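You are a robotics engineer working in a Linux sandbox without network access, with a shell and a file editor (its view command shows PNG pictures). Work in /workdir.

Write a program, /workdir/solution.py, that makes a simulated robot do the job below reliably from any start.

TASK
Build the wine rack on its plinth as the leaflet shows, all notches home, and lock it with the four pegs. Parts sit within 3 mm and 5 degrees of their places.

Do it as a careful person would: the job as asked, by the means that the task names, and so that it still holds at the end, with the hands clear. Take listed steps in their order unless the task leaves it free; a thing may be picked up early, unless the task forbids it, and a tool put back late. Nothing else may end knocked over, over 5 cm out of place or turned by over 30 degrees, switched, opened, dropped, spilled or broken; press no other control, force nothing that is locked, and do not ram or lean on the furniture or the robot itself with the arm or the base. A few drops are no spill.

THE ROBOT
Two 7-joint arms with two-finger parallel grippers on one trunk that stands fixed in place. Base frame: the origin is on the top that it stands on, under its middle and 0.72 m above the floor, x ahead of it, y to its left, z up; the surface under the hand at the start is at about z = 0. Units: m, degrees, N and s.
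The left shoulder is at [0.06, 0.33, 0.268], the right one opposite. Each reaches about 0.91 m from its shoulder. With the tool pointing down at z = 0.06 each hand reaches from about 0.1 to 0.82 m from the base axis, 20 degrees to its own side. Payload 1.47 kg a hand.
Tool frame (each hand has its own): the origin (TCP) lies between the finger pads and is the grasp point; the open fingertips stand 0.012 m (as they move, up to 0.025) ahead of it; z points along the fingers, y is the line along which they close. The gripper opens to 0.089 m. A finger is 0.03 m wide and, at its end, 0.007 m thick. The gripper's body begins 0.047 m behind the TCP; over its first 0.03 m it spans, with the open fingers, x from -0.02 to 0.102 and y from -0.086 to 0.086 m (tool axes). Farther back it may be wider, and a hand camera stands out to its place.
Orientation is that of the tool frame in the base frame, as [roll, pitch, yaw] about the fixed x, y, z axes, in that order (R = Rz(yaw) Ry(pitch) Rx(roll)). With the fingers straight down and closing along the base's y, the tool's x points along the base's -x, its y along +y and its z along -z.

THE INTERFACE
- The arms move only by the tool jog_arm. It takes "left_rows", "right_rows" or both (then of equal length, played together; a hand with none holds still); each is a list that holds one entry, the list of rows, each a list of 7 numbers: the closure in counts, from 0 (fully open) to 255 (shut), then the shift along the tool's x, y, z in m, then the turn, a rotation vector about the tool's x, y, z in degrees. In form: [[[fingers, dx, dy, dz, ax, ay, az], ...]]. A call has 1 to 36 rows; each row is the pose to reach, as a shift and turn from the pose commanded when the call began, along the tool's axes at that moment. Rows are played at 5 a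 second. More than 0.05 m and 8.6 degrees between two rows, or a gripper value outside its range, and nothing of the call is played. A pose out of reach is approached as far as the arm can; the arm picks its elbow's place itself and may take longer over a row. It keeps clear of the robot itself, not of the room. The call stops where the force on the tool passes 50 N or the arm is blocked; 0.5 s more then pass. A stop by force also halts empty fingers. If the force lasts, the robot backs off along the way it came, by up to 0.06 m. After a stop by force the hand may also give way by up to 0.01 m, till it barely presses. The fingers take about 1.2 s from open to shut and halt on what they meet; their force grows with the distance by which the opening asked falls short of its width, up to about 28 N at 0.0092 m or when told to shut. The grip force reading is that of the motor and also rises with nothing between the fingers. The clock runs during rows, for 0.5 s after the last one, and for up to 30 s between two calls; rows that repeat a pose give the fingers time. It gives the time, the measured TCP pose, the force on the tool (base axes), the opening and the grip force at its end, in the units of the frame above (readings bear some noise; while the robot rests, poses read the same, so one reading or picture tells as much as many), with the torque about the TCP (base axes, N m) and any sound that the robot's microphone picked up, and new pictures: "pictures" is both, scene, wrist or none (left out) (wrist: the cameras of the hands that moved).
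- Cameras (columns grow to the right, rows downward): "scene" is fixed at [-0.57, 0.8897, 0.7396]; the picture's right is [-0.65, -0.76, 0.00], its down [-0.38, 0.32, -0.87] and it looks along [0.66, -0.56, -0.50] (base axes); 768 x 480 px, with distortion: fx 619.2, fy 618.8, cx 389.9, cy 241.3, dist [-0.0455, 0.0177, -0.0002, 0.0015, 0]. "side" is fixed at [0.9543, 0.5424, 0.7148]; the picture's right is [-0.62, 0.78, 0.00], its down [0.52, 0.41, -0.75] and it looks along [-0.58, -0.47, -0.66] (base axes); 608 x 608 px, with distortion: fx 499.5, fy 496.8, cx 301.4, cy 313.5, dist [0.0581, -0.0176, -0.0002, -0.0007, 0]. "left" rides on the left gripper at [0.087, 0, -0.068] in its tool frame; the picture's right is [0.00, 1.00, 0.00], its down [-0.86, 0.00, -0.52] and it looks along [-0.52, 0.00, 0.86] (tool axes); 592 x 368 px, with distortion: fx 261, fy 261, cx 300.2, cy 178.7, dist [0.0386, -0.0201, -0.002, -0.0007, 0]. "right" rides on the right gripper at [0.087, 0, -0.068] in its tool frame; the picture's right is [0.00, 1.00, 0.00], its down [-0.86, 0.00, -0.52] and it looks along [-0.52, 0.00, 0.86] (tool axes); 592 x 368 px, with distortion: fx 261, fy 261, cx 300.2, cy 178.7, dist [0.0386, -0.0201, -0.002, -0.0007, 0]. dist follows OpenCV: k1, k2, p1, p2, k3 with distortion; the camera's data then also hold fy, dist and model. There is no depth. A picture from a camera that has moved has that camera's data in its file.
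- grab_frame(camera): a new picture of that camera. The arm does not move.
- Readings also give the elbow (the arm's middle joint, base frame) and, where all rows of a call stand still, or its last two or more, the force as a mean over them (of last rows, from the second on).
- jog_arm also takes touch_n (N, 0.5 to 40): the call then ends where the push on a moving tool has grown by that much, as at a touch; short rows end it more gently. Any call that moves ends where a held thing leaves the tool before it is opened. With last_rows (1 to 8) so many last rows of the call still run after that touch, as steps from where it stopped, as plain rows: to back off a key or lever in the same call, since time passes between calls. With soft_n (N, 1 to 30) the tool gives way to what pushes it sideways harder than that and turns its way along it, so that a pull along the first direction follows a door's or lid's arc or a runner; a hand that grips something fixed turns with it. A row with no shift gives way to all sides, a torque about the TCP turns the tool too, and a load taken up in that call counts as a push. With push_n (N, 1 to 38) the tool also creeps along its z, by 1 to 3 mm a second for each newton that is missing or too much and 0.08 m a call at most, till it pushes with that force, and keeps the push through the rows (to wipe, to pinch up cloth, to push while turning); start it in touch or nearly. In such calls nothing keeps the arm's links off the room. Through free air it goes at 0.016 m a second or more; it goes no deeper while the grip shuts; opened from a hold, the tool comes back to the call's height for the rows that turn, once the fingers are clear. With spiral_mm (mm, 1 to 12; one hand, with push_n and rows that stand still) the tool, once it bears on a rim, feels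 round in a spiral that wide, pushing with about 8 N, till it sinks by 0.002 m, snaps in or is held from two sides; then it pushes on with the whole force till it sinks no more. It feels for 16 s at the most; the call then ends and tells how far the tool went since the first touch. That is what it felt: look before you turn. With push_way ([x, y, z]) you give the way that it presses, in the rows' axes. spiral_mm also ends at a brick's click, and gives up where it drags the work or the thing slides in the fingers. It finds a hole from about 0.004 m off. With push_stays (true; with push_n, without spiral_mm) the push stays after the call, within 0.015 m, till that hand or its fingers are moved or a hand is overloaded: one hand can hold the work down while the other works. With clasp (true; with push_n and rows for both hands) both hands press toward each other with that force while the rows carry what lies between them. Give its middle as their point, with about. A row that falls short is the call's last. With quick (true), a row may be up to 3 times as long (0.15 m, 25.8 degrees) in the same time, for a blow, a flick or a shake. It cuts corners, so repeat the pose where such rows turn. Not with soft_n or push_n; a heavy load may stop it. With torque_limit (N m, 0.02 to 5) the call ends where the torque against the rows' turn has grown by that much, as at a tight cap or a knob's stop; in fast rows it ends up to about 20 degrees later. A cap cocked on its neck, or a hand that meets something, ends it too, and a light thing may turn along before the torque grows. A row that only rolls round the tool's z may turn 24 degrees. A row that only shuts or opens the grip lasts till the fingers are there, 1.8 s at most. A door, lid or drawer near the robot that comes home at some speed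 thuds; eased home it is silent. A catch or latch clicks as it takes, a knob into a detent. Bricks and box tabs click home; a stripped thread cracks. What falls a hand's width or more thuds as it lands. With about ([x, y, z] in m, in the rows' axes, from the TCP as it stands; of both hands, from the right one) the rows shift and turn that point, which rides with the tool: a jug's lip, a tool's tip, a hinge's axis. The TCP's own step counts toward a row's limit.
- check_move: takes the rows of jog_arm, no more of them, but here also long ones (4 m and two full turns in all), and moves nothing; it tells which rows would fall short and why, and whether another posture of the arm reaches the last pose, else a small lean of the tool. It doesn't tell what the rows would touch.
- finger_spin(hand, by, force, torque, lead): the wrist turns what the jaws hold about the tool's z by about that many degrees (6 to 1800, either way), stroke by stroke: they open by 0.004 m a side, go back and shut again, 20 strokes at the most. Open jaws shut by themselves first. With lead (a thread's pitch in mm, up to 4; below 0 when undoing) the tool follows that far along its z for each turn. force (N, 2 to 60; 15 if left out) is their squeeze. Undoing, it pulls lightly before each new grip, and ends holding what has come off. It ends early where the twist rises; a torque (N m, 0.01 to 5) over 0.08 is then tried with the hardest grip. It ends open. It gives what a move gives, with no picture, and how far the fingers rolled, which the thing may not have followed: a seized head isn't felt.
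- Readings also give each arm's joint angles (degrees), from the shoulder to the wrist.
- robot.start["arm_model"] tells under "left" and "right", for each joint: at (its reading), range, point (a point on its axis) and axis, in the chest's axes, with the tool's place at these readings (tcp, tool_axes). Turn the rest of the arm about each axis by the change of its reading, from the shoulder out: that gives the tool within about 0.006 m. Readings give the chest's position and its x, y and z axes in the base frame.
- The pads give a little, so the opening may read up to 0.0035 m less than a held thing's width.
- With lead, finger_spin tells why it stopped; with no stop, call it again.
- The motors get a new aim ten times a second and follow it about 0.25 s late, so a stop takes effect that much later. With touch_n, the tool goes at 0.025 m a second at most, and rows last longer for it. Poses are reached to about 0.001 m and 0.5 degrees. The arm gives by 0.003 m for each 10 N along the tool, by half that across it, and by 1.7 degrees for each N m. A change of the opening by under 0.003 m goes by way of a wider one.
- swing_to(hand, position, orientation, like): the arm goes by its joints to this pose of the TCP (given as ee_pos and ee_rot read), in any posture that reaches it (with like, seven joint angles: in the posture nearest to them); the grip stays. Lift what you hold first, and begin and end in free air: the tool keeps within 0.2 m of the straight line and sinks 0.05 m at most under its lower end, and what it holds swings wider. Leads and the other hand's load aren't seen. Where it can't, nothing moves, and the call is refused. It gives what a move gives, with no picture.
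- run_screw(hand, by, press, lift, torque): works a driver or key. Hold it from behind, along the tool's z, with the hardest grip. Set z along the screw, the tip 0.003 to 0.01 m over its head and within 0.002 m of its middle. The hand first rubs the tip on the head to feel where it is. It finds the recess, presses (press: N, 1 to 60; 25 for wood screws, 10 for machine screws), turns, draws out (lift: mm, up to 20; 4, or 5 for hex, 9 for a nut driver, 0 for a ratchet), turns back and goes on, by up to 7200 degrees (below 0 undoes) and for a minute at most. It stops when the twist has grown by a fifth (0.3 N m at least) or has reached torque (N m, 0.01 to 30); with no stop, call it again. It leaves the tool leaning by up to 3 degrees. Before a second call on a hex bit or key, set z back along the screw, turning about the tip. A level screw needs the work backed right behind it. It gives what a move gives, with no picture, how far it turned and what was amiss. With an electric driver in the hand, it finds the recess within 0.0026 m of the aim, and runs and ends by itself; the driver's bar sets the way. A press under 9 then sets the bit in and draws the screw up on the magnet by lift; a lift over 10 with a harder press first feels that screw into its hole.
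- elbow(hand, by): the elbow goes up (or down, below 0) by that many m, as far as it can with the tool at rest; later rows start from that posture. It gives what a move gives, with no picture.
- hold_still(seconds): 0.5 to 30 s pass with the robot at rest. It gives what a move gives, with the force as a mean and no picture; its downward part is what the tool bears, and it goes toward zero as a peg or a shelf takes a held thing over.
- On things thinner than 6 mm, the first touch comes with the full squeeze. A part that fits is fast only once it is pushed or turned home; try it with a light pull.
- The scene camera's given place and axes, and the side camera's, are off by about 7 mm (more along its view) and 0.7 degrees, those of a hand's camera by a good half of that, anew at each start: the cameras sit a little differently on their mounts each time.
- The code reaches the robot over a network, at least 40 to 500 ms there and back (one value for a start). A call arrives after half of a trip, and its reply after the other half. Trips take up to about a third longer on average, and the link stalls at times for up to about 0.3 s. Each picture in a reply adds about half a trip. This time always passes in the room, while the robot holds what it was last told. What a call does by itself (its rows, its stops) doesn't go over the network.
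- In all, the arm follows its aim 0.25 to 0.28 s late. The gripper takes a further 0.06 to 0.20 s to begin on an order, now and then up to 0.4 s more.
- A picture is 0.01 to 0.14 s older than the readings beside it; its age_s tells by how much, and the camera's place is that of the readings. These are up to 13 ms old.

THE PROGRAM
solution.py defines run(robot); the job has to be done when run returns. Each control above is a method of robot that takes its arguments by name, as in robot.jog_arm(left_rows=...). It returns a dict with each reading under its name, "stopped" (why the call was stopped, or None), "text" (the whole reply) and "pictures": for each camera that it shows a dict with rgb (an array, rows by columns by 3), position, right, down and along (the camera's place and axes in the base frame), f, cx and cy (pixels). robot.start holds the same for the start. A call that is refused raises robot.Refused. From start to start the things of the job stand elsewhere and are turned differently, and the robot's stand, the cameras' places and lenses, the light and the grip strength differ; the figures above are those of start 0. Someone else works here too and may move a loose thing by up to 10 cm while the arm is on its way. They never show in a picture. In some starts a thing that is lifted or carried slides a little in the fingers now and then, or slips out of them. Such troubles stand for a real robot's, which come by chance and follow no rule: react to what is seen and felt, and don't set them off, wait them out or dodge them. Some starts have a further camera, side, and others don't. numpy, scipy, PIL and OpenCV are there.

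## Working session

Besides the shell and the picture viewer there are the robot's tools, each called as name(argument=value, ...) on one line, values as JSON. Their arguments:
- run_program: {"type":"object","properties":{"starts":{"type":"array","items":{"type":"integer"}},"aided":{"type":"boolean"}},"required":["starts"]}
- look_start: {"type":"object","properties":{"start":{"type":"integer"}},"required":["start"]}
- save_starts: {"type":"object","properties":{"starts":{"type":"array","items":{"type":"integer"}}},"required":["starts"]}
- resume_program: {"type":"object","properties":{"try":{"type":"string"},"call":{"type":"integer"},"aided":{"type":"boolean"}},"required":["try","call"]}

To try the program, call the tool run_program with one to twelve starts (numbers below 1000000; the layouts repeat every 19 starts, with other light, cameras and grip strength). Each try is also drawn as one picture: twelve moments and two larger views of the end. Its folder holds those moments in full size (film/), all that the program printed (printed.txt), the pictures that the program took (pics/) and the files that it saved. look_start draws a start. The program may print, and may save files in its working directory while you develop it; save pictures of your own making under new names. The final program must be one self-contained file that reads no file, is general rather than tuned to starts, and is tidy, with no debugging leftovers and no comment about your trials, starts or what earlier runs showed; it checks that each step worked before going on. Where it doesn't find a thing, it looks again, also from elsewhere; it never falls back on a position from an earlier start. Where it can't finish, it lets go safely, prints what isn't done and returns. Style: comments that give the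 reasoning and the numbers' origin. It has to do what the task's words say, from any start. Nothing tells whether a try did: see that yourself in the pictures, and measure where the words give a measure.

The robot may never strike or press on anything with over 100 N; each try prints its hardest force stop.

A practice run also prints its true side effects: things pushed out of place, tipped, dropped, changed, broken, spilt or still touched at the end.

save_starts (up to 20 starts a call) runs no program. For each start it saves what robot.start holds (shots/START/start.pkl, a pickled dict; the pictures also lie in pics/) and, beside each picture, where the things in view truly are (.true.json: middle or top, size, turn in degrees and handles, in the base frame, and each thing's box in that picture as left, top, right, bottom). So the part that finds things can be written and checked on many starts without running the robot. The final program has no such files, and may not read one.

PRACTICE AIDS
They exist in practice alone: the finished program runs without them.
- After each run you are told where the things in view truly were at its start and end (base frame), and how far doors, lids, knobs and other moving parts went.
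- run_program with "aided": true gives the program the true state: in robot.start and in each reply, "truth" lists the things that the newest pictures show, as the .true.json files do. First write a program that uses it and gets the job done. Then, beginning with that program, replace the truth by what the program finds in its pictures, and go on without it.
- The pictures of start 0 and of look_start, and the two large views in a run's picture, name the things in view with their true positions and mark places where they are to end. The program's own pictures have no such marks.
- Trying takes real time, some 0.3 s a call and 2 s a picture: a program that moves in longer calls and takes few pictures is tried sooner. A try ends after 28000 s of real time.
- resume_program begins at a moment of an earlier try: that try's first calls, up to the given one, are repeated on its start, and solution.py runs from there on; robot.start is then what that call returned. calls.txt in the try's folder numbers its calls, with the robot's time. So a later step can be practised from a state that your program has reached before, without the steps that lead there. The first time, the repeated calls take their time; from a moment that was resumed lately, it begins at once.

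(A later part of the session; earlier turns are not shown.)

```bash
cd /workdir && cat src/50_sight.py src/55_find.py
```

```text
# ---------------------------------------------------------------- pictures

# Each material as a chain of (log R/G, log G/B, log G), from lit to shaded, less the same three for the table top.
# Taken against the table, they hold for any colour cast and exposure.
COLOURS = {
    "table": [(-0.04, -0.01, 0.4), (0, 0, 0), (0.01, 0.01, -0.45), (0.02, 0.05, -0.9), (0.03, 0.08, -1.4)],
    "yellow": [(-0.09, 0.14, 0.65), (-0.03, 0.22, 0.42), (0.07, 0.26, 0.2), (0.12, 0.30, -0.2), (0.15, 0.37, -0.5),
               (0.20, 0.45, -0.9), (0.26, 0.50, -1.4)],
    "red": [(0.30, 0.06, 0.05), (0.42, 0.16, -0.35), (0.52, 0.26, -0.9), (0.58, 0.34, -1.3), (0.67, 0.25, -1.9),
            (0.72, 0.12, -2.4)],
    "brown": [(0.09, -0.05, -0.55), (0.17, 0.02, -0.85), (0.25, 0.12, -1.2), (0.32, 0.22, -1.6), (0.30, 0.12, -2.3)],
    "grey": [(-0.22, -0.24, -0.3), (-0.20, -0.22, -0.8), (-0.15, -0.17, -1.3), (-0.06, -0.08, -2.0)],
    "white": [(-0.20, -0.22, 0.75), (-0.14, -0.14, 0.45), (-0.12, -0.10, 0.0)],
    "green": [(-0.46, -0.04, 0.1), (-0.50, 0.10, -0.6), (-0.45, 0.10, -1.3), (-0.19, 0.15, -0.9), (-0.19, 0.15, -0.4)],
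}
TONE_LOW, TONE_STEP, TONE_COUNT = np.array([-0.7, -0.45, -2.8]), np.array([0.025, 0.025, 0.15]), (64, 48, 26)


def colour_tables():
    """For each material, how likely each cell of the tone space is to show it."""
    spread = np.array([0.035, 0.04, 0.22])
    cells = (np.indices(TONE_COUNT).reshape(3, -1).T * TONE_STEP + TONE_LOW) / spread
    far = []
    for chain in COLOURS.values():
        chain, least = np.array(chain) / spread, np.inf
        for a, b in zip(chain, chain[1:]):
            along = np.clip((cells - a) @ (b - a) / ((b - a) @ (b - a)), 0, 1)
            least = np.minimum(least, np.linalg.norm(cells - a - along[:, None] * (b - a), axis=1))
        far.append(least)
    likely = np.exp(-1.5 * np.array(far))
    return dict(zip(COLOURS, (likely / (likely.sum(0) + math.exp(-9))).astype(np.float32)))


COLOUR_TABLES = colour_tables()
# Brightness and two differences of hue. These count double at an edge, since shadows make none.
OPPOSED = np.array([(1 / 3, 1 / 3, 1 / 3), (0.82, -0.82, 0), (0.47, 0.47, -0.94)], np.float32).T


def tones(rgb):
    r, g, b = np.moveaxis(np.log(rgb.astype(np.float32) + 6), -1, 0)  # 6 counts tame the grain in the dark
    return np.stack([r - g, g - b, g], -1)


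def sample(image, pixels):
    """The image's values at pixel positions of any array shape."""
    flat_pixels = pixels.reshape(-1, 2).astype(np.float32)
    padded = np.zeros((-(-len(flat_pixels) // 512) * 512 or 512, 2), np.float32)
    padded[:len(flat_pixels)] = flat_pixels
    values = cv2.remap(image, padded.reshape(-1, 512, 2), None, cv2.INTER_LINEAR)
    return values.reshape(len(padded), -1)[:len(flat_pixels)].reshape(pixels.shape[:-1] + image.shape[2:])


def box_corners(boxes):
    return np.stack([boxes[:, (0, 1, 2), pick] for pick in itertools.product((0, 1), repeat=3)], 1)


class Camera:
    """What is learnt about a hand's camera: its given place on the hand, how far it is off that, the table's tone."""

    def __init__(self):
        self.given, self.error, self.known, self.table = [], np.eye(4), False, None

    @property
    def mount(self):
        """The tool's reading is noisier than the camera's, so their relation is averaged over all pictures."""
        first = self.given[0]
        return first @ twist(np.mean([untwist(inverse(first) @ t) for t in self.given], 0))

    def learn_table(self, views):
        """The table's tone is the commonest one near that of pale wood under warm light."""
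        found = np.vstack([tones(view.smooth[:230:4, ::4] / 256).reshape(-1, 3) for view in views])
        found = found[found[:, 2] > 3.9]
        centre = np.array([0.23, 0.29])
        for window in (0.14, 0.11, 0.08, 0.06, 0.05, 0.04, 0.04):
            near = np.linalg.norm(found[:, :2] - centre, axis=1) < window
            if near.sum() > 50:
                centre = np.median(found[near, :2], axis=0)
                self.table = np.median(found[near], axis=0)
        if self.table is None:
            raise Trouble("no table top in the pictures")


class View:
    """A picture from a hand's camera, with a mask for the robot's own parts in it."""

    def __init__(self, picture, camera, tool, gap, balls):
        self.camera = camera
        self.given = pose(picture["position"], np.array([picture[k] for k in ("right", "down", "along")]).T)
        camera.given.append(inverse(tool) @ self.given)
        self.tool = self.given @ inverse(camera.mount)
        self.focal = np.array([picture["f"], picture.get("fy", picture["f"])])
        self.centre, self.dist = np.array([picture["cx"], picture["cy"]]), picture.get("dist", [0] * 5)
        self.smooth = cv2.GaussianBlur(picture["rgb"].astype(np.uint16) * 256, (0, 0), 0.7)
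        self._cells = None
        self.clear = np.zeros(self.smooth.shape[:2], np.uint8)
        self.clear[2:-2, 2:-2] = 1
        self.blot_boxes(self.clear, self.tool, finger_boxes(gap), 0.0015 if camera.known else 0.006)
        pixels, depth = self.project(balls[:, :3])
        for pixel, along, ball in zip(pixels, depth, balls):
            if along > ball[3] and pixel[0] > -1e4:  # toward the picture's edge a ball is drawn out to an ellipse
                stretch = np.linalg.norm(ball[:3] - self.eye) / along
                radius = (ball[3] + 0.004) * self.focal[0] / along * stretch ** 0.7
                cv2.circle(self.clear, tuple(int(v) for v in pixel), int(radius), 0, -1)

    @property
    def pose(self):
        return self.given @ self.camera.error

    @property
    def eye(self):
        return self.pose[:3, 3]

    def project(self, points, where=None):
        """Pixels and depths of points (in the frame of `where`, if given); behind the camera, far off the picture."""
        local = apply(inverse(self.pose) if where is None else inverse(self.pose) @ where, points)
        depth = local[..., 2]
        x, y = local[..., 0] / np.maximum(depth, 1e-3), local[..., 1] / np.maximum(depth, 1e-3)
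        k1, k2, p1, p2, k3 = self.dist
        r2 = np.minimum(x * x + y * y, 2.2)  # the lens model holds no farther than the picture's corners
        bend = 1 + r2 * (k1 + r2 * (k2 + r2 * k3))
        pixels = np.stack([x * bend + 2 * p1 * x * y + p2 * (r2 + 2 * x * x),
                           y * bend + p1 * (r2 + 2 * y * y) + 2 * p2 * x * y], -1) * self.focal + self.centre
        pixels[depth < 0.01] = -1e5
        return pixels, depth

    def blot_boxes(self, mask, where, boxes, margin, above=-np.inf):
        """Clears the mask where boxes show, or only what of them is above a height."""
        corners = apply(where, box_corners(boxes + (-margin, margin)))
        pixels, depth = self.project(np.maximum(corners[corners[..., 2].max(1) > above], (-np.inf, -np.inf, above)))
        for corners, front in zip(pixels, depth > 0.01):
            if front.sum() > 2:
                cv2.fillConvexPoly(mask, cv2.convexHull(np.clip(corners[front], -5000, 5000).round().astype(np.int32)), 0)

    def mask_without(self, bodies, margin, above=-np.inf):
        mask = self.clear.copy()
        for body in bodies:
            self.blot_boxes(mask, body.pose, body.shape.boxes, margin, above)
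        return mask

    def colour(self, name, pixels=None):
        """How likely the given pixels, or all, are to show a material."""
        if self._cells is None:
            cells = np.round((tones(self.smooth / 256) - self.camera.table - TONE_LOW) / TONE_STEP).astype(np.int32)
            self._cells = np.ravel_multi_index(np.moveaxis(cells, -1, 0), TONE_COUNT, mode="clip").astype(np.int32)
        if pixels is None:
            return COLOUR_TABLES[name].take(self._cells)
        column, row = np.moveaxis(pixels + 0.5, -1, 0).astype(np.int32)
        return COLOUR_TABLES[name].take(self._cells.take(row * self._cells.shape[1] + column, mode="clip"))

    def lit(self, name):
        """The same, weighted toward the bright top faces, which alone lie at one height in all pictures."""
        top = {"yellow": 0.35, "red": -0.3, "brown": -0.7}.get(name)
        if top is None:
            return self.colour(name)
        green = self.smooth[..., 1].astype(np.float32) / 256 + 6
        return self.colour(name) * np.minimum(green / math.exp(self.camera.table[2] + top), 1.1)


# ---------------------------------------------------------------- fitting shapes to the edges in pictures

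def crosses(eye, points, boxes):
    """Whether the line from an eye to each point (n, 3) goes through each box (m, 3, 2), as (m, n).

    Eye and points may also be given once for each box."""
    enter, leave = 0.0, 1.0
    for axis in range(3):
        start = np.reshape(eye[..., axis], (-1, 1))
        scale = 1 / (points[..., axis] - start + 1e-12)
        a, b = (boxes[:, axis, :1] - start) * scale, (boxes[:, axis, 1:] - start) * scale
        enter, leave = np.maximum(enter, np.minimum(a, b)), np.minimum(leave, np.maximum(a, b))
    return enter < leave


def in_sight(view, body, points, bodies):
    """Which points on a body the view shows: inside its mask and behind nothing."""
    seen = sample(view.clear, view.project(points, body.pose)[0]) > 0
    if seen.any():
        blockers = [body] + [b for b in bodies if b is not body]
        poses = np.array([b.pose for b in blockers])
        ends = apply(body.pose, points[seen])
        line = np.vstack([view.eye, ends + 0.002 * unit(view.eye - ends)])  # stops short of the body's own skin
        local = (line - poses[:, None, :3, 3]) @ poses[:, :3, :3]
        near = crosses(local[:, 0], local[:, 1:], np.array([b.shape.bounds for b in blockers]))
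        hidden = np.zeros(len(ends), bool)
        for i in np.flatnonzero(near.any(1)):
            boxes = blockers[i].shape.boxes + np.array([0.0004, -0.0004]) * (i == 0)
            hidden[near[i]] |= crosses(local[i, 0], local[i, 1:][near[i]], boxes).any(0)
        seen[seen] = ~hidden
    return seen


class Outline:
    """The edges of one body that one view should show, and what the picture shows across them."""

    def __init__(self, view, body, bodies, leader=None):
        self.view, self.body, self.leader = view, body, leader or body
        eye = apply(inverse(body.pose), view.eye)
        marks = body.shape.marks_from(eye)
        facing = (unit(eye - marks[:, :3])[:, None] * marks[:, 6:].reshape(-1, 2, 3)).sum(2)
        keep = ~((facing > 0) & (facing < 0.12)).any(1)  # the two edges of a face seen that flat blur into one
        keep[keep] = in_sight(view, body, marks[keep, :3], bodies)
        self.marks, facing = marks[keep], facing[keep]
        self.crease = (facing > 0).all(1)
        normals = self.marks[:, 6:].reshape(-1, 2, 3)
        rise = normals @ body.pose[2, :3]
        # The face that counts is the one in sight, or of two the upper one, which is the brighter.
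        first = np.where(self.crease, rise[:, 0] >= rise[:, 1], facing[:, 0] > 0)[:, None]
        face, rest = np.where(first, normals[:, 0], normals[:, 1]), np.where(first, normals[:, 1], normals[:, 0])
        self.off_face = unit(rest - face * (rest * face).sum(1, keepdims=True))
        self.shaded = self.crease & (abs(rise[:, 0] - rise[:, 1]) > 0.6)

    def measure(self, reach):
        """Looks `reach` pixels to both sides of each mark and keeps the three best edges there."""
        view, where, points = self.view, self.body.pose, self.marks[:, :3]
        pixels, ahead, outside = view.project(np.array([points, points + 1e-4 * self.marks[:, 3:6],
                                                        points + 1e-4 * self.off_face]), where)[0]
        normal = unit((ahead - pixels)[:, ::-1] * (1, -1))
        normal *= np.where(((outside - pixels) * normal).sum(1) < 0, -1, 1)[:, None]
        steps = np.arange(-2 * reach - 4, 2 * reach + 5) / 2
        across = pixels[:, None] + steps[:, None] * normal[:, None]
        rgb = sample(view.smooth, across).astype(np.float32)
        slope = (rgb[:, 4:-2] - rgb[:, 2:-4]) / (rgb[..., 1].mean(1)[:, None, None] + 20 * 256) @ OPPOSED
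        strength = np.sqrt(np.einsum("nsc,nsc->ns", slope, slope))
        left, middle, right = strength[:, :-2], strength[:, 1:-1], strength[:, 2:]
        offsets = steps[4:-4] + 0.25 * np.clip((right - left) / np.maximum(2 * middle - left - right, 1e-6), -1, 1)
        own, clear = view.colour(self.body.shape.colour, across), sample(view.clear, across) > 0
        inner, outer = own[:, :-8], own[:, 8:]
        fitting = np.where(self.crease[:, None], np.minimum(inner, outer), inner * (1 - 0.5 * outer))
        weights = (middle >= left) & (middle > right) & clear[:, :-8] & clear[:, 8:]
        weights = weights * middle ** 2 / (middle ** 2 + 0.06 ** 2) * (0.15 + 0.85 * fitting)
        weights *= np.where(self.shaded[:, None] & (slope[:, 1:-1, 0] > 0), 0.2, 1)
        best = np.argsort(-weights, axis=1)[:, :3]
        self.offsets, self.weights = np.take_along_axis(offsets, best, 1), np.take_along_axis(weights, best, 1)
        # How each mark moves along its normal with a twist of the body that leads it, and with one of the camera.
        relation, points = inverse(view.pose) @ self.leader.pose, apply(inverse(self.leader.pose) @ where, points)
        local = apply(relation, points)
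        pull = np.c_[normal, -(normal * local[:, :2]).sum(1) / local[:, 2]] * view.focal[0] / local[:, 2:]
        on_body = pull @ relation[:3, :3]
        self.rows = np.c_[on_body, np.cross(points, on_body), -pull, -np.cross(local, pull)]

    def wanted(self, motion, blur):
        """How far each mark should move after a motion of body and camera, and how sure that is."""
        share = self.weights * np.exp(-0.5 * ((self.offsets - (self.rows @ motion)[:, None]) / blur) ** 2)
        total = share.sum(1)
        return (share * self.offsets).sum(1) / (total + 1e-9), total / (total + 0.15)


def play(along, across, up, roll, pitch, yaw):
    """How far a pose may be off, in mm and degrees about its own axes, as weights for a fit."""
    return np.diag(1 / np.r_[np.array([along, across, up]) / 1000, np.radians([roll, pitch, yaw])] ** 2)


def about(weights, relation):
    """Weights that were meant in another frame, for a body that has the pose `relation` in that frame."""
    r = relation[:3, :3]
    change = np.block([[r, np.cross(np.eye(3), relation[:3, 3]) @ r], [0 * r, r]])
    return change.T @ weights @ change


# The share of a body's marks that found an edge, their number, and the share among those that fix its least sure axis.
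Match = collections.namedtuple("Match", "share count weakest")


def fit(priors, views, bodies, reach=6, cameras=False):
    """Moves bodies, and with `cameras` the cameras' mounts too, till their edges lie on those in the views.

    `priors` gives each body a pose that it is drawn to and the weights of that pull. Marks take all edges within
    reach into account at first and then ever fewer. Returns a Match for each body."""
    free = list(priors) + list({view.camera: None for view in views})
    pulls = list(priors.values()) + [(np.eye(4), play(4, 4, 4, 0.4, 0.4, 0.4))] * (len(free) - len(priors))
    size = 6 * len(free) if cameras else 6 * len(priors)
    members = [(b, b) for b in priors] + [(b, b.base) for b in bodies if b.base in priors]
    weights, outlines = block_diag(*[w for _, w in pulls]), []
    for stage, near in enumerate((reach, max(3, reach // 2), 3)):
        if stage < 2:
            outlines = [o for o in (Outline(v, b, bodies, leader) for b, leader in members for v in views) if len(o.marks) > 3]
        slots = [np.r_[np.arange(6) + 6 * free.index(o.leader), np.arange(6) + 6 * free.index(o.view.camera)] for o in outlines]
        for outline in outlines:
            outline.measure(near)
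        now = [thing.pose if thing in priors else thing.error for thing in free]
        off = np.concatenate([untwist(inverse(t) @ home) for t, (home, _) in zip(now, pulls)])
        motion = np.zeros(6 * len(free))
        for blur in np.geomspace(0.6 * near if stage < 2 else 1.0, 0.8 if stage < 2 else 0.6, 7 if stage < 2 else 3):
            normal, target = weights.copy(), weights @ off
            for outline, slot in zip(outlines, slots):
                wanted, sure = outline.wanted(motion[slot], blur)
                weighted = outline.rows.T * sure / (1 + blur ** 2)
                normal[np.ix_(slot, slot)] += weighted @ outline.rows
                target[slot] += weighted @ wanted
            motion[:size] = np.linalg.solve(normal[:size, :size], target[:size])
        for thing, step in zip(free, motion.reshape(-1, 6)):
            if thing in priors:
                thing.pose = thing.pose @ twist(step)
            else:
                thing.error = thing.error @ twist(step)
    found = {body: [np.zeros((0, 4))] for body in priors}
    for outline, slot in zip(outlines, slots):
        found[outline.leader].append(np.c_[outline.wanted(motion[slot], 0.7)[1], unit(outline.rows[:, :3]) ** 2])
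    found = {body: np.vstack(marks) for body, marks in found.items()}
    return {body: Match(m[:, 0].sum() / max(len(m), 1), len(m), ((m[:, 0] @ m[:, 1:] + 0.5) / (m[:, 1:].sum(0) + 1)).min())
            for body, m in found.items()}


# ---------------------------------------------------------------- finding things from scratch

class Map:
    """Level slices through a box of the room, on which the pictures are laid and averaged.

    What really lies at a slice's height falls on the same place in all pictures; all else is smeared."""

    UNSEEN = 0.3

    def __init__(self, frame, half, cell):
        self.cell, self.shape = cell, tuple(8 * math.ceil(h / cell / 4) for h in half[::-1])
        self.frame = frame @ shift(*((1 - np.array(self.shape[::-1])) * cell / 2))
        rows, columns = np.indices(np.array(self.shape) // 8 + 2) * 8 - 4.5
        self.coarse = np.stack([columns * cell, rows * cell, 0 * rows], -1)

    def slice(self, views, images, masks, z, unseen=UNSEEN):
        total, count = np.full(self.shape, 0.3 * unseen, np.float32), np.full(self.shape, 0.3, np.float32)
        for view, image, mask in zip(views, images, masks):
            pixels = view.project(self.coarse + z * Z, self.frame)[0].astype(np.float32)
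            pixels = np.ascontiguousarray(cv2.resize(pixels, None, fx=8, fy=8)[8:-8, 8:-8])
            seen = cv2.remap(mask, pixels, None, cv2.INTER_NEAREST)
            total += seen * cv2.remap(image, pixels, None, cv2.INTER_LINEAR)
            count += seen
        return total / count

    def place(self, row, column, yaw=0.0):
        return self.frame @ flat(column * self.cell, row * self.cell, 0, yaw)


def rim_probes(shape, stance, cell):
    """Pairs of points just inside and outside a thing's rim as seen from above, at the height of its top there."""
    if shape is LEAFLET:  # its rim is that of the slanted board
        rim = [(s * 0.2115, h, s, 0) for s in (-1, 1) for h in np.linspace(0.02, 0.285, 10)]
        rim += [(x, 0.1525 + s * 0.1525, 0, s) for s in (-1, 1) for x in np.linspace(-0.19, 0.19, 12)]
        points, outward = np.moveaxis(np.reshape(rim, (-1, 2, 2)) @ np.array([X, LEAFLET_UP]), 1, 0)
        return points - 0.012 * outward, points + 0.018 * outward
    corners = apply(stance, box_corners(shape.boxes))
    lows, highs = corners.min(1), corners.max(1)
    low, high = lows.min(0)[:2], highs.max(0)[:2]
    inner, outer = [], []
    for axis, side in itertools.product((0, 1), (-1, 1)):
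        length = (high - low)[1 - axis]
        for along in np.linspace(-1, 1, round(math.sqrt(length / 0.0004))) * (length / 2 - 1.6 * cell):
            point, out = (low + high) / 2, side * np.eye(2)[axis]
            point[1 - axis] += along
            point += out * ((high - low) / 2 - 1.6 * cell)
            under = ((lows[:, :2] <= point) & (point <= highs[:, :2])).all(1)
            if under.any():
                inner.append((*point, highs[under, 2].max()))
                outer.append((*(point + out * 3.8 * cell), highs[under, 2].max()))
    return np.array(inner), np.array(outer)


def candidates(shape, views, frame, half, known, stance=np.eye(4), count=12):
    """The likeliest poses of a thing within a rectangle, best first, with their scores (1 would be perfect)."""
    cell = {LEAFLET: 0.006, PLINTH: 0.005, **{holder: 0.004 for holder in HOLDERS}}.get(shape, 0.0025)
    inner, outer = rim_probes(shape, stance, cell)
    middle = apply(stance, shape.middle) * (1, 1, 0)
    probes = np.vstack([inner, outer]) - middle
    span = np.linalg.norm(probes[:, :2], axis=1).max()
    area = Map(frame, np.array(half) + span + 2 * cell, cell)
    raised = 0.003 * (shape in LAYERS)  # a part stands on the table or 6 mm higher, in a holder
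    heights, level = np.unique(np.round((probes[:, 2] + raised) / (3 * cell)) * 3 * cell, return_inverse=True)
    images, masks = [v.lit(shape.colour) for v in views], [v.mask_without(known, 0.001) for v in views]
    volume = np.array([area.slice(views, images, masks, z) for z in heights])
    likely = volume[np.unique(level[:len(inner)])].max(0) > (0.25 if shape in HOLDERS else 0.35)
    border = math.ceil(span / cell) + 1
    rows, columns = np.array(np.nonzero(likely[border:-border, border:-border])) + border
    starts, values = rows * area.shape[1] + columns, volume.ravel()
    best, best_yaw = np.zeros(len(rows)), np.zeros(len(rows))
    for yaw in np.arange(0, 360 if shape is LEAFLET or stance[2, 2] < 0.5 else 180, math.degrees(2.4 * cell / span)):
        steps = np.round(apply(turn(Z, yaw), probes)[:, :2] / cell).astype(int)
        steps = (level * area.shape[0] + steps[:, 1]) * area.shape[1] + steps[:, 0]
        hopeful = np.flatnonzero(values.take(starts[:, None] + steps[:len(inner):6]).mean(1) > 0.3)
        found = values.take(starts[hopeful, None] + steps)
        score = found[:, :len(inner)].mean(1) - found[:, len(inner):].mean(1)
        better = hopeful[score > best[hopeful]]
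        best[better], best_yaw[better] = score[score > best[hopeful]], yaw
    out = []
    while len(out) < count and len(best) and best.max() > 0.15:
        i = best.argmax()
        where = area.place(rows[i], columns[i], best_yaw[i])
        out.append((shift(z=raised) @ where @ shift(*-middle) @ stance, best[i]))
        local = apply(turn(Z, -best_yaw[i]), np.c_[columns - columns[i], rows - rows[i], 0 * rows] * cell)
        best[(abs(local[:, :2]) < abs(probes[:, :2]).max(0)).all(1)] = 0
    return out


def find_bench(views):
    """The rectangle that holds the most table top and the least green or floor, turned so that green lies where
    the partition and the wall are."""
    area = Map(shift(0.45, 0, 0), (1.4, 1.4), 0.01)
    masks = [v.clear for v in views]
    green = area.slice(views, [v.colour("green") for v in views], masks, 0, 0)
    top = area.slice(views, [sum(v.colour(c) for c in ("table", "yellow", "red")) for v in views], masks, 0, 0)
    size, best = area.shape[0], (0, None)
    for yaw in range(0, 180, 2):
        turned = cv2.getRotationMatrix2D(((size - 1) / 2,) * 2, yaw, 1)
        sums = cv2.blur(cv2.warpAffine(top - 3 * green, turned, (size, size)), (131, 79))  # half the floor is pale
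        _, score, _, at = cv2.minMaxLoc(sums)
        if score > best[0]:
            column, row = cv2.invertAffineTransform(turned) @ (*at, 1)
            best = score, area.place(row, column, yaw)
    if best[0] < 0.25:
        return None
    beyond = np.array([(x, 0.44, 0) for x in np.linspace(-0.6, 0.6, 25)] + [(0.72, y, 0) for y in np.linspace(-0.35, 0.35, 15)])
    return max((best[1], best[1] @ turn(Z, 180)),
               key=lambda t: sample(green, apply(inverse(area.frame) @ t, beyond)[:, :2] / area.cell).mean())


def peg_candidates(views, frame, half, known):
    """Pegs may lie, lean or stand, so a head is sought first, as a yellow ball, and then the shaft's way from it."""
    area = Map(frame, np.array(half) + 0.02, 0.0025)
    images, heights = [v.colour("yellow") for v in views], np.arange(0.009, 0.056, 0.007)
    # A yellow thing, or the leaflet's drawing of one, misleads from any height; others hide only what is lower.
    alike = [b for b in known if b.shape.colour == "yellow" or b.shape is LEAFLET]
    masks = [v.mask_without(alike, 0.002) & [v.mask_without(known, 0, z + 0.002) for z in heights] for v in views]
    radius = np.hypot(*np.mgrid[-7:8, -7:8]) * area.cell
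    disc, ring = radius < 0.0075, (radius > 0.0125) & (radius < 0.0175)
    kernel = (disc / disc.sum() - ring / ring.sum()).astype(np.float32)
    heads = np.array([cv2.filter2D(area.slice(views, images, level, z, 0.1), -1, kernel)
                      for z, level in zip(heights, zip(*masks))])
    score = heads.max(0)
    peaks = np.argwhere((score > 0.25) & (score == cv2.dilate(score, np.ones((9, 9)))))
    ways = np.array([(math.cos(a) * math.cos(b), math.sin(a) * math.cos(b), math.sin(b))
                     for b in np.radians(np.arange(-88, 30, 8)) for a in np.arange(0, 6.28, 0.12 / math.cos(b))])
    out = []
    for row, column in sorted(peaks, key=lambda at: -score[tuple(at)])[:16]:
        head = apply(area.place(row, column), heights[heads[:, row, column].argmax()] * Z)
        if any(body.distance(head[None])[0] < 0.002 for body in known):
            continue
        shafts = head + ways[:, None] * np.linspace(0.014, 0.042, 8)[:, None]
        total, count, level = 0.0, 0.6, abs(shafts[..., 2:] - heights).argmin(-1)
        for view, image, mask in zip(views, images, masks):
            pixels, (middle, depth) = view.project(shafts)[0], view.project(head[None])
            seen = mask.take(np.ravel_multi_index((level, *np.moveaxis(pixels + 0.5, -1, 0)[::-1].astype(int)), mask.shape, "clip"))
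            seen = seen * (np.linalg.norm(pixels - middle, axis=-1) > 0.011 * view.focal[0] / depth)
            total, count = total + seen * sample(image, pixels), count + seen
        merit = (total / count).mean(1) - 20 * np.maximum(-0.002 - shafts[:, -1, 2], 0)  # no tip under the table
        for body in known:
            if body.distance(head[None])[0] < 0.045:
                inside = body.distance(shafts).min(1) < -0.003
                standing = (ways[:, 2] < -0.99) * (body.shape is BLOCK)  # in a hole of the block, with its shaft unseen
                merit = np.where(inside, 0.6 * standing, merit)
        way = ways[merit.argmax()]
        across = unit(np.cross(Z, way))
        where = pose(head + 0.0065 * way, np.c_[across, np.cross(-way, across), -way])
        out.append((where, min(merit.max(), score[row, column])))
    return sorted(out, key=lambda item: -item[1])
```

```bash
cd /workdir && cat src/60_watch.py src/70_plan.py
```

```text
# ---------------------------------------------------------------- looking about

FLAT = play(15, 15, 0.2, 0.1, 0.1, 5)  # a thing that lies flat on the table
PROPPED = play(10, 10, 3, 1.5, 2.5, 4)  # a part, which may rest on a holder with one end
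ANYHOW = play(5, 5, 5, 15, 15, 1)
KIT = {LEAFLET: 1, PLINTH: 1, PANEL: 4, RAIL: 6, RUNNER: 2, BAR: 2, BLOCK: 1, **dict.fromkeys(HOLDERS, 1), PEG: 4}


def freedom(shape):
    return ANYHOW if shape is PEG else PROPPED if shape in LAYERS else FLAT


class Watcher(Mover):
    """Takes pictures with the hands' cameras and keeps the list of bodies true to them."""

    def __init__(self, robot):
        super().__init__(robot)
        self.cameras = {h: Camera() for h in HANDS}
        self.views = []  # those taken since a thing was last moved
        self.bench = None

    def all(self, shape):
        return [body for body in self.bodies if body.shape is shape]

    @property
    def plinth(self):
        return self.all(PLINTH)[0]

    def look(self, hand):
        picture = self.robot.grab_frame(camera=hand)["pictures"][hand]
        behind_wrist = (self.arm_balls[hand][1] < 4).sum()
        centres, radii, _ = self.balls(other(hand), self.joints(other(hand)))
        balls = np.vstack([self.fixed[hand], np.c_[centres[0], radii], self.balls_now(hand)[:behind_wrist]])
        view = View(picture, self.cameras[hand], self.tool(hand), self.gap(hand), balls)
        self.views.append(view)
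        for holder, load in self.held.items():
            if load:
                load[0].pose = (view.tool if holder == hand else self.tool(holder)) @ load[1]
        return view

    def visible(self):
        return [body for body in self.bodies if body.shape in KIT]

    def viewpoints(self, hand, points, sights, skip):
        """Postures with a free sight on some points, whose middle then lies 10 degrees over the picture's, clear of
        the fingers. A sight is the heading and the tilt of the view, a turn of the picture, and a distance."""
        mount, middle = self.cameras[hand].mount, np.mean(points, 0)
        lean = math.degrees(math.asin(-mount[0, 2])) - 10
        for heading, tilt, roll, distance in sights:
            slant = turn(Z, heading) @ turn(Y, -tilt) @ turn(Z, roll)
            tool = slant @ DOWN @ turn(Y, lean)
            eye = middle + distance * slant[:3, 2]
            tool[:3, 3] = eye - tool[:3, :3] @ mount[:3, 3]
            q = self.arms[hand].posture(tool)
            if q is None or abs(q[4]) > 100 or self.clearance(hand, q, load=self.held[hand])[0] < 0.025:
                continue
            lines = np.linspace(eye, points, 16)[:-2].reshape(-1, 3)
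            gaps = [body.distance(lines).min() for body in self.bodies if body.shape.colour and body not in skip]
            if min(*gaps, between_balls(lines[None], np.zeros(len(lines)), self.fixed[hand])[0]) > 0.008:
                yield q, eye

    def look_at(self, point, distance, roll=0, tilts=(0, 20, 35, 50), hands=None, skip=()):
        """A view of a point from about that far, by the nearer hand if it can; None if there is no way."""
        for hand in hands or sorted(HANDS, key=lambda h: np.linalg.norm(point - self.arms[h].shoulder)):
            outward = math.degrees(math.atan2(*(point - self.arms[hand].shoulder)[1::-1]))
            sights = [(outward + bearing, tilt, roll + more - bearing, distance) for tilt in tilts
                      for bearing in ((0, 50, -50, 100, -100) if tilt else (0,)) for more in (0, 40, -40, 80, -80, 180)]
            for q, eye in itertools.islice(self.viewpoints(hand, point[None], sights, skip), 3):
                with contextlib.suppress(Trouble):
                    self.go(hand, q, sight=np.c_[np.linspace(eye, point, 5)[:4], np.linspace(0.05, 0.4 * distance, 4)])
                    return self.look(hand)
        return None

    def stand_by(self, hand, points, normal, postures):
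        """Has the other hand watch some points along a normal while this one goes through some postures.

        A hand's own camera looks along what it holds and can't tell a slide from a tilt; from the side, both show.
        Returns whether there was a place to watch from."""
        watcher, heading = other(hand), math.degrees(math.atan2(normal[1], normal[0]))
        centres, radii, on_arm = self.balls(hand, postures, load=self.held[hand])
        swept = np.c_[centres.reshape(-1, 3), np.tile(radii, len(centres))]
        arm = np.c_[centres[0], radii][:on_arm]
        options = sorted(itertools.product((0, 22, -22, 40, -40, 55, -55), (62, 50, 74, 38), (0, 90, -90, 180), (0.27, 0.35, 0.46, 0.6)),
                         key=lambda o: (o[0] / 35) ** 2 + ((o[1] - 62) / 22) ** 2 + abs(o[2]) / 400 + o[3] / 0.1)
        sights = [(heading + side + o[0], *o[1:]) for o in options for side in (0, 180)]
        tries = 0
        for q, eye in self.viewpoints(watcher, points, sights, [self.held[hand][0]] + [b for b in self.bodies if b.base]):
            lines = np.linspace(eye, points, 12).reshape(1, -1, 3)
            if between_balls(*self.balls(watcher, q)[:2], swept)[0] > 0.04 and between_balls(lines, np.zeros(lines.shape[1]), arm)[0] > 0.01:
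                with contextlib.suppress(Trouble):
                    self.go(watcher, q, yields=False)
                    return True
                tries += 1
                if tries > 3:
                    break
        return False

    # ---- the first survey

    def find_room(self):
        """Finds the bench, and with it the wall. Till then the hands only rise and turn where they are."""
        for hand in HANDS:
            self.slide(hand, max(0.42 - self.tool(hand)[2, 3], 0.01) * Z, gap=OPEN, pace=0.04)
        for lean in (0, -25):  # the second round looks farther out
            for hand in HANDS:
                centre, arm = self.tool(hand)[:3, 3], self.arms[hand]
                postures = [arm.posture(flat(*centre, yaw) @ DOWN @ turn(Y, lean), self.joints(hand)) for yaw in (180, 90, -90, 0)]
                postures = sorted((q for q in postures if q is not None), key=lambda q: q[6] * -np.sign(self.joints(hand)[6]))
                for q in postures:
                    if self.clearance(hand, self.steps(self.joints(hand), q), idle=True).min() > 0.01:
                        self._swing(hand, self.joints(hand), q)
                        self.look(hand)
            for camera in self.cameras.values():
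                camera.learn_table([view for view in self.views if view.camera is camera] or self.views)
            where = find_bench(self.views)
            if where is not None:
                self.bench = Body(BENCH, where)
                fit({self.bench: (where, FLAT)}, self.views, [], 12)
                self.bodies.append(self.bench)
                return
        raise Trouble("the bench was not found")

    def scan(self, number):
        """Pictures of the whole bench from about 0.42 m; each round takes them from other places and sides."""
        step = (0, 0.08, -0.08)[number % 3]
        spots = [apply(self.bench.pose, (x + step, y * (-1) ** i + step / 2, 0))
                 for i, x in enumerate((-0.46, -0.16, 0.14, 0.44)) for y in (-0.19, 0.13)]
        for i, spot in enumerate(spots):
            self.look_at(spot, 0.44, (60, -60, 150)[(i + number) % (3 if number else 2)])

    def adopt(self, shape, views, frame, half, stances=(np.eye(4),)):
        """Adds the things of a kind that are still missing, as far as the views show them within a rectangle."""
        known = [b for b in self.lying_about() if shape is PEG or b.shape not in HOLDERS]
        if shape is PEG:
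            found = peg_candidates(views, frame, half, known)
        else:
            found = [c for stance in stances for c in candidates(shape, views, frame, half, known, stance, KIT[shape] + 2)]
        if shape is HOLDERS[2] and self.all(PANEL):  # the panels hide most of their holder, so it is sought under them
            middle = np.mean([panel.middle for panel in self.all(PANEL)], 0)
            found.append((flat(*middle[:2], 0, yaw_of(self.all(PANEL)[0].pose) + 90), 0.3))
        # Real things score 0.45 or more and 0.6 of their marks find an edge; holders are dark and mostly covered.
        least_score, least_share = (0.2, 0.35) if shape in HOLDERS + (LEAFLET,) else (0.35, 0.58 if shape is PEG else 0.45)
        for where, score in sorted(found, key=lambda c: -c[1]):
            if len(self.all(shape)) >= KIT[shape] or score < least_score:
                break
            body = Body(shape, where)
            if self.overlaps(body):
                continue
            first = shape is PLINTH and not any(camera.known for camera in self.cameras.values())
            share, count, _ = fit({body: (where, freedom(shape))}, views, known, 5 if shape in LAYERS else 9, first)[body]
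            self.note("found", body, score, share, count)
            if share > least_share and count >= 30 and not self.overlaps(body):
                self.bodies.append(body)

    def note(self, *what):
        pass

    def overlaps(self, body):
        """Whether the core of a body lies inside one that it could be mistaken for."""
        core = apply(body.pose, body.shape.balls[:, :3] if body.shape in LAYERS + (PEG,) else body.shape.boxes.mean(2))
        return any(b.distance(core).min() < (0 if b.shape is PEG else -0.002) for b in self.lying_about()
                   if b is not body and (b.shape.colour == "grey") == (body.shape.colour == "grey"))

    def lying_about(self):
        """The things on the bench that are in neither hand."""
        return [b for b in self.bodies if b.shape in KIT and not any(h and h[0] is b for h in self.held.values())]

    def settle(self, views):
        """Fits all things and both cameras' mounts together."""
        seen = [b for b in self.bodies if b.shape.colour]
        priors = {b: (flat(*b.pose[:2, 3], 0, yaw_of(b.pose)) if freedom(b.shape) is FLAT else b.pose, freedom(b.shape)) for b in seen}
        return fit(priors, views, seen, 5, cameras=True)

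    def survey(self):
        """Finds every thing of the job. Till then the arms keep above the tallest there could be."""
        unseen = Body(Shape("unseen", None, [], [(0.215, 2, -2, 2, -1, 0.275), (-2, 2, -2, 2, -1, 0.12)]), np.eye(4))
        self.bodies.append(unseen)
        self.find_room()
        for number in range(3):
            self.scan(number)
            for shape, count in KIT.items():
                if len(self.all(shape)) < count:
                    self.adopt(shape, self.views, self.bench.pose, (0.65, 0.39))
                    if shape in (PLINTH, BLOCK) and self.all(PLINTH):
                        self.settle(self.views)
            missing = [shape.name for shape, count in KIT.items() if len(self.all(shape)) < count and shape.colour != "grey"]
            if not missing:
                break
        if not self.all(LEAFLET) or not self.all(PLINTH):
            raise Trouble("not found: " + ", ".join(missing))
        self.bodies.remove(unseen)
        # The mounts' turn and shift can only be told apart with near pictures too, taken from opposite sides.
        for hand in HANDS:
            ends = [apply(self.plinth.pose, (s * 0.12, 0, PLINTH_TOP)) for s in (-1, 1)]
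            end = min(ends, key=lambda point: np.linalg.norm(point - self.arms[hand].shoulder))
            for roll, tilts in ((80, (0, 20, 35, 50)), (-100, (0, 20, 35, 50)), (180, (35, 50))):
                self.look_at(end, 0.21, roll, tilts, [hand])
        self.settle(self.views)
        for camera in self.cameras.values():
            camera.known = True


# ---------------------------------------------------------------- how to take a thing and where to put it

# `before` and `after` are the tool's pose in the thing's frame before and after the fingers have shut: a thing that
# is gripped askew turns into line with the pads. `gap` is the opening to come with.
Grip = collections.namedtuple("Grip", "cost before after gap")
Pick = collections.namedtuple("Pick", "hand body grip approach back lift rise")
Put = collections.namedtuple("Put", "target postures gap")

PAD = 0.015  # half a finger's width
EASY_GRIP, FAIR_GRIP = 4.5, 9  # costs of grips; all askew ones cost more than fair
# How high over a part's lower side the fingertips stay: over the table, and for a runner over its 7 mm groove.
TIP_HEIGHT = {RAIL: 0.005, RUNNER: 0.010, BAR: 0.007, PANEL: 0.073}


def sind(degrees):
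    return math.sin(math.radians(degrees))


def cosd(degrees):
    return math.cos(math.radians(degrees))


@functools.lru_cache(None)
def board_grips(shape, raised):
    """Grips from above on a standing part, the best first.

    Pitch, along the part, lengthens the reach for nothing. Roll does so too, but tips the part toward the hand,
    for which there is little room between the lugs of a holder (`raised`)."""
    places = {0: 0, 0.0445: 1.5, 0.0891: 3, 0.125: 7} if shape is RAIL else {0: 0, 0.016: 0.7, 0.032: 2, 0.048: 6}
    rolls = (0,) if shape is PANEL else (0, 6, 12) if raised else (0, 10, 18, 26, 34)
    grips = []
    for x, roll, pitch, flip, gap in itertools.product(
            {s * x for x in places for s in (-1, 1)}, {s * r for r in rolls for s in (-1, 1)},
            (0, 12, 24, 36, 48, -12, -24, -36), (0, 180), (0.030, 0.023, 0.019)):
        top = shape.boxes[abs(shape.boxes[:, 0].mean(1) - x) <= np.ptp(shape.boxes[:, 0], axis=1) / 2, 2, 1].max()
        opening = gap + 0.02 * abs(sind(roll))
        tips = max(TIP_HEIGHT[shape], top - 0.033, 0.003 + (opening / 2 + 0.007) * abs(sind(roll))) + PAD * abs(sind(pitch))
        if top - tips < 0.011:
            continue
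        pivot = flat(x, 0, (top + tips) / 2, flip)
        hold = shift(z=(tips - top) / 2) @ DOWN @ turn(Y, pitch) @ shift(z=-tip_ahead(THICK))
        cost = places[abs(x)] + (abs(pitch) / 18) ** 1.5 + (pitch < 0) + abs(roll) / 3 + ((0.030 - gap) / 0.006) ** 2
        grips.append(Grip(cost + 0.15 / (top - tips) * 0.2, pivot @ turn(X, roll) @ hold, pivot @ hold, opening))
    return sorted(grips, key=lambda grip: grip.cost)


def peg_grips(peg):
    """Grips across a peg's head, the best first.

    The lowest corner of the pads goes up to 6.5 mm below the head's middle, which is 8.5 mm over the table, and the
    head into the middle of the pads' width at that height. For the sake of reach or room the pads may close askew,
    on the head's two rims. That is firm enough to carry the peg to a better place."""
    axis, head = peg.pose[:3, 2], apply(peg.pose, 0.006 * Z)
    lying, heading, to_peg = axis[2] < 0.6, math.degrees(math.atan2(axis[1], axis[0])), inverse(peg.pose)
    grips = []
    for yaw, roll in itertools.product(range(0, 360, 12), (0, 7, -7, 13, -13) if lying else (0, 12, -12, 24, -24)):
        frame = flat(*head, heading + yaw) @ turn(X, roll) @ DOWN
        skew = abs(math.degrees(math.asin(frame[:3, 1] @ axis)))
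        if skew > (50 if lying else 6):
            continue
        for pitch, gap in itertools.product((0, 12, 24, 36, 48, -12, -24), (0.034, 0.027)):
            deepest = min(0.0065, 0.007 - lying * (gap / 2 + 0.007) * abs(sind(roll)))
            for depth in (deepest, deepest - 0.0025):
                if depth > 0.002:
                    inward = min(depth / math.tan(2 * math.radians(max(abs(pitch), 1))), PAD)
                    side = np.sign(pitch)
                    tool = frame @ shift(-side * inward, 0, depth) @ turn(Y, pitch) @ shift(side * PAD, 0, -tip_ahead(0.018))
                    cost = (abs(pitch) / 15) ** 1.5 + abs(roll) / 7 + (skew > 6) * (FAIR_GRIP + skew / 6) + 2 * (gap < 0.03)
                    grips.append(Grip(cost + 0.02 / depth - 3, to_peg @ tool, to_peg @ tool, gap))
    return sorted(grips, key=lambda grip: grip.cost)


# `slot` is a part's pose in the plinth's frame. It first meets its seat `entry` above that and is let go at `release`.
Place = collections.namedtuple("Place", "number layer shape slot entry release")


def rack_places():
    """All places in the leaflet's order. Each joint takes up the depth of two notches."""
    places, z = [], GROOVE_FLOOR
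    for layer, shape in enumerate(LAYERS):
        slots = [flat(0, s * SIDE_SPAN, z, 0) if shape is RAIL else flat(s * RAIL_SPAN, 0, z, 90) for s in (-1, 1)]
        places += [(layer, shape, slot, 2 * NOTCH_DEPTH if layer else PLINTH_TOP - z, 0.0) for slot in slots]
        z += shape.high[2] - 2 * NOTCH_DEPTH
    # A peg is let go 16 mm short of home, when it is through the bar and the pads are still clear of that.
    places += [(len(LAYERS), PEG, slot @ shift(s * SIDE_SPAN, 0, BAR.high[2]), PEG_SHAFT, 0.016) for slot in slots for s in (-1, 1)]
    return [Place(number, *place) for number, place in enumerate(places)]


PLACES = rack_places()
HOVER = 0.028  # over the first touch: the room kept on the way, and a little more


def stance(shape):
    """How a thing rests on the table: a part stands, a peg lies on the rim of its head and on its tip."""
    return shift(z=0.0089) @ turn(Y, 82.5) if shape is PEG else np.eye(4)


class Planner(Watcher):
    """Finds grips and postures for taking a thing and putting it somewhere."""

    def snug(self, hand, tools, gap, near=None, skip=()):
        """Postures for tool poses close to things, or None if the arm doesn't reach or the hand doesn't fit.

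        All balls are grown by about a quarter, which leaves 1 mm at the pads and 14 mm at the arm."""
        balls, arm = hand_balls(gap), self.arms[hand]
        wrists = apply_all(tools, -arm.length * Z[None])[:, 0]
        if np.linalg.norm(wrists - arm.shoulder, axis=1).max() > 0.72:  # 0.645 of arm and 0.076 of the wrist's crank
            return None
        centres, radii = apply_all(tools, balls[:, :3]), balls[:, 3] * 1.27
        if self.gaps(centres, radii, skip).min() < 0 or between_balls(centres, radii, self.fixed[hand]).min() < 0:
            return None
        for first in sorted(arm.postures(tools[0]), key=lambda q: abs(q[4]) if near is None else abs(q - near).sum())[:2]:
            postures = self.line_postures(hand, tools, first)
            if postures is None or any(h == hand and abs(postures - q).max(1).min() < 12 for h, q in self.shunned):
                continue
            if self.clearance(hand, postures, gap, skip=skip, grow=1.27).min() >= 0:
                return postures
        return None

    def plan_pick(self, hand, body, grip):
        """Comes in along the fingers, and lifts till the thing is clear of its neighbours."""
        at, load = body.pose @ grip.before, (body, inverse(grip.after))
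        if self.snug(hand, [at], grip.gap) is None:
            return None
        for back in (0.075, 0.11, 0.15):
            approach = self.snug(hand, [at @ shift(z=-d) for d in np.linspace(0, back, round(back / 0.018) + 1)], grip.gap)
            if approach is None:
                return None
            if self.clearance(hand, approach[-1], grip.gap)[0] > 0.02:
                break
        else:
            return None
        outline = apply(body.pose, body.shape.balls[:, :3])
        tops = [apply(b.pose, box_corners(b.shape.boxes))[..., 2].max() for b in self.bodies
                if b is not body and b.base is None and b.shape in KIT and b.shape is not LEAFLET and b.distance(outline).min() < 0.05]
        height = max([0.02] + tops) + 0.035 - outline[:, 2].min()
        around = [body] + [b for b in self.all(BLOCK) if body.shape is PEG]  # a peg may stand in a hole of the block
        inward = unit((self.arms[hand].shoulder - at[:3, 3]) * (1, 1, 0))
        for rise in (height * Z, height * Z + 0.02 * inward, height * Z - 0.02 * inward, 0.6 * height * Z,
                     0.01 * Z - back * at[:3, 2]):
            tools = [shift(*(rise * share)) @ at for share in np.linspace(0, 1, 6)]
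            lift = self.snug(hand, tools[1:], THICK, approach[0], [body])
            if lift is None:
                continue
            carried = self.gaps(apply_all([t @ load[1] for t in tools[1:]], body.shape.balls[:, :3]), body.shape.balls[:, 3], around)
            if carried.min() > -0.003 and self.clearance(hand, lift[-1], THICK, load)[0] > 0.015:
                return Pick(hand, body, grip, approach[::-1], back, lift, rise)
        return None

    def plan_put(self, hand, load, target, above, near=None):
        """Comes straight down from `above`, opens and leaves along the fingers."""
        body, in_hand = load
        at, width = target @ inverse(in_hand), 2 * PEG_RADIUS if body.shape is PEG else THICK
        down = self.snug(hand, [shift(z=z) @ at for z in (0, above / 2, above)], width, near, [body])
        if down is None or self.clearance(hand, down[-1], width, load)[0] < 0.008:
            return None
        for gap in (width + 0.016, width + 0.008):
            away = self.snug(hand, [at @ shift(z=-d) for d in (0, 0.03, 0.06)], gap, down[0], [body])
            if away is not None:
                return Put(target, np.vstack([down[::-1], away]), gap)
        return None

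    def best_put(self, hand, load, targets, above):
        """Of several places, or turns of one, the one with the least contorted arm."""
        options = [(self.arms[hand].posture(shift(z=above) @ target @ inverse(load[1])), target) for target in targets]
        options = sorted((option for option in options if option[0] is not None), key=lambda option: strain(option[0]))
        return next(filter(None, (self.plan_put(hand, load, target, above) for _, target in options)), None)

    def picks(self, bodies):
        """All ways to take one of some things, the best grips first."""
        options = []
        for body in bodies:
            grips = peg_grips(body) if body.shape is PEG else board_grips(body.shape, body.pose[2, 3] > 0.0045)
            options += [(hand, body, grip) for hand in HANDS for grip in grips]
        return sorted(options, key=lambda option: option[2].cost)

    def plan_move(self, bodies, targets, above, worst=np.inf):
        """The easiest pick of one of the things with which one of the targets can be reached, or None."""
        puts, found = {}, []
        for hand, body, grip in self.picks(bodies):
            if grip.cost > worst or len(found) > 7:
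                break
            key = hand, grip.after.round(4).tobytes()
            pick = puts.get(key, True) and self.plan_pick(hand, body, grip)
            if pick and key not in puts:
                puts[key] = self.best_put(hand, (body, inverse(grip.after)), targets, above)
            if pick and puts[key]:
                found.append((grip.cost + strain(pick.approach[-1]) + strain(puts[key].postures[0]), pick))
                worst = min(worst, found[-1][0] - 0.5)
        return min(found, key=lambda item: item[0])[1] if found else None

    def spots(self, body, near):
        """Free places on the table for a thing to wait, the handiest first. Each is a list of its turns there."""
        grid = apply(self.bench.pose, [(x, y, 0) for x in np.arange(-0.6, 0.61, 0.04) for y in np.arange(-0.32, 0.33, 0.04)])
        reach = np.array([np.linalg.norm((grid - arm.shoulder)[:, :2], axis=1) for arm in self.arms.values()])
        awkward = np.maximum(abs(reach - 0.46) - 0.14, 0)  # from 0.32 to 0.60 m a hand can take any turn
        merit = awkward.min(0) + 0.3 * awkward.max(0) + 0.05 * np.linalg.norm(grid - near, axis=1)
        from_rack = self.plinth.distance(grid + 0.01 * Z)
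        merit += np.maximum(0.16 - from_rack, 0)  # the finished rack is as tall as the hand and wrist are long
        balls = body.shape.balls
        taken = []
        for point in grid[np.argsort(merit)]:
            if all(np.linalg.norm(point - other_point) > 0.06 for other_point in taken):
                turns = [flat(*point[:2], 0, yaw) @ stance(body.shape) for yaw in range(0, 360, 30)]
                centres = apply_all(turns, balls[:, :3])
                free = self.gaps(centres, balls[:, 3], (body, self.bench)) > 0.03
                free &= between_balls(centres, balls[:, 3], self.fixed["left"]) > 0.06
                free &= (abs(apply(inverse(self.bench.pose), centres)[..., :2]) < (0.61, 0.35)).all((1, 2))
                if free.any():
                    taken.append(point)
                    yield [where for where, ok in zip(turns, free) if ok]

    def plan_wait(self, body, holds, useful):
        """One of some holds (hand, pose in it) and a put on the table at a pose that passes the test `useful`."""
        for turns in itertools.islice(self.spots(body, body.middle), 25):
            tests = 0
            for where in turns:
                for hand, in_hand in holds:
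                    target = where
                    if body.shape is PEG:  # it may be rolled at will: the hand is to be as upright as can be
                        target = min((where @ turn(Z, a) for a in range(0, 360, 5)), key=lambda t: (t @ inverse(in_hand))[2, 2])
                    put = self.plan_put(hand, (body, in_hand), shift(z=0.002) @ target, 0.06)
                    if put and strain(put.postures[0]) < 2.5:
                        if useful(where):
                            return hand, in_hand, put
                        tests += 1
                        break
                if tests > 2:
                    break
        return None


def strain(q):
    """How awkward a posture is: elbow stretched or folded, forearm rolled, wrist straight, last joint near its end."""
    return max(45 - q[3], q[3] - 150, 0) / 10 + abs(q[4]) / 90 + max(35 - abs(q[5]), 0) / 15 + max(abs(q[6]) - 140, 0) / 20
```

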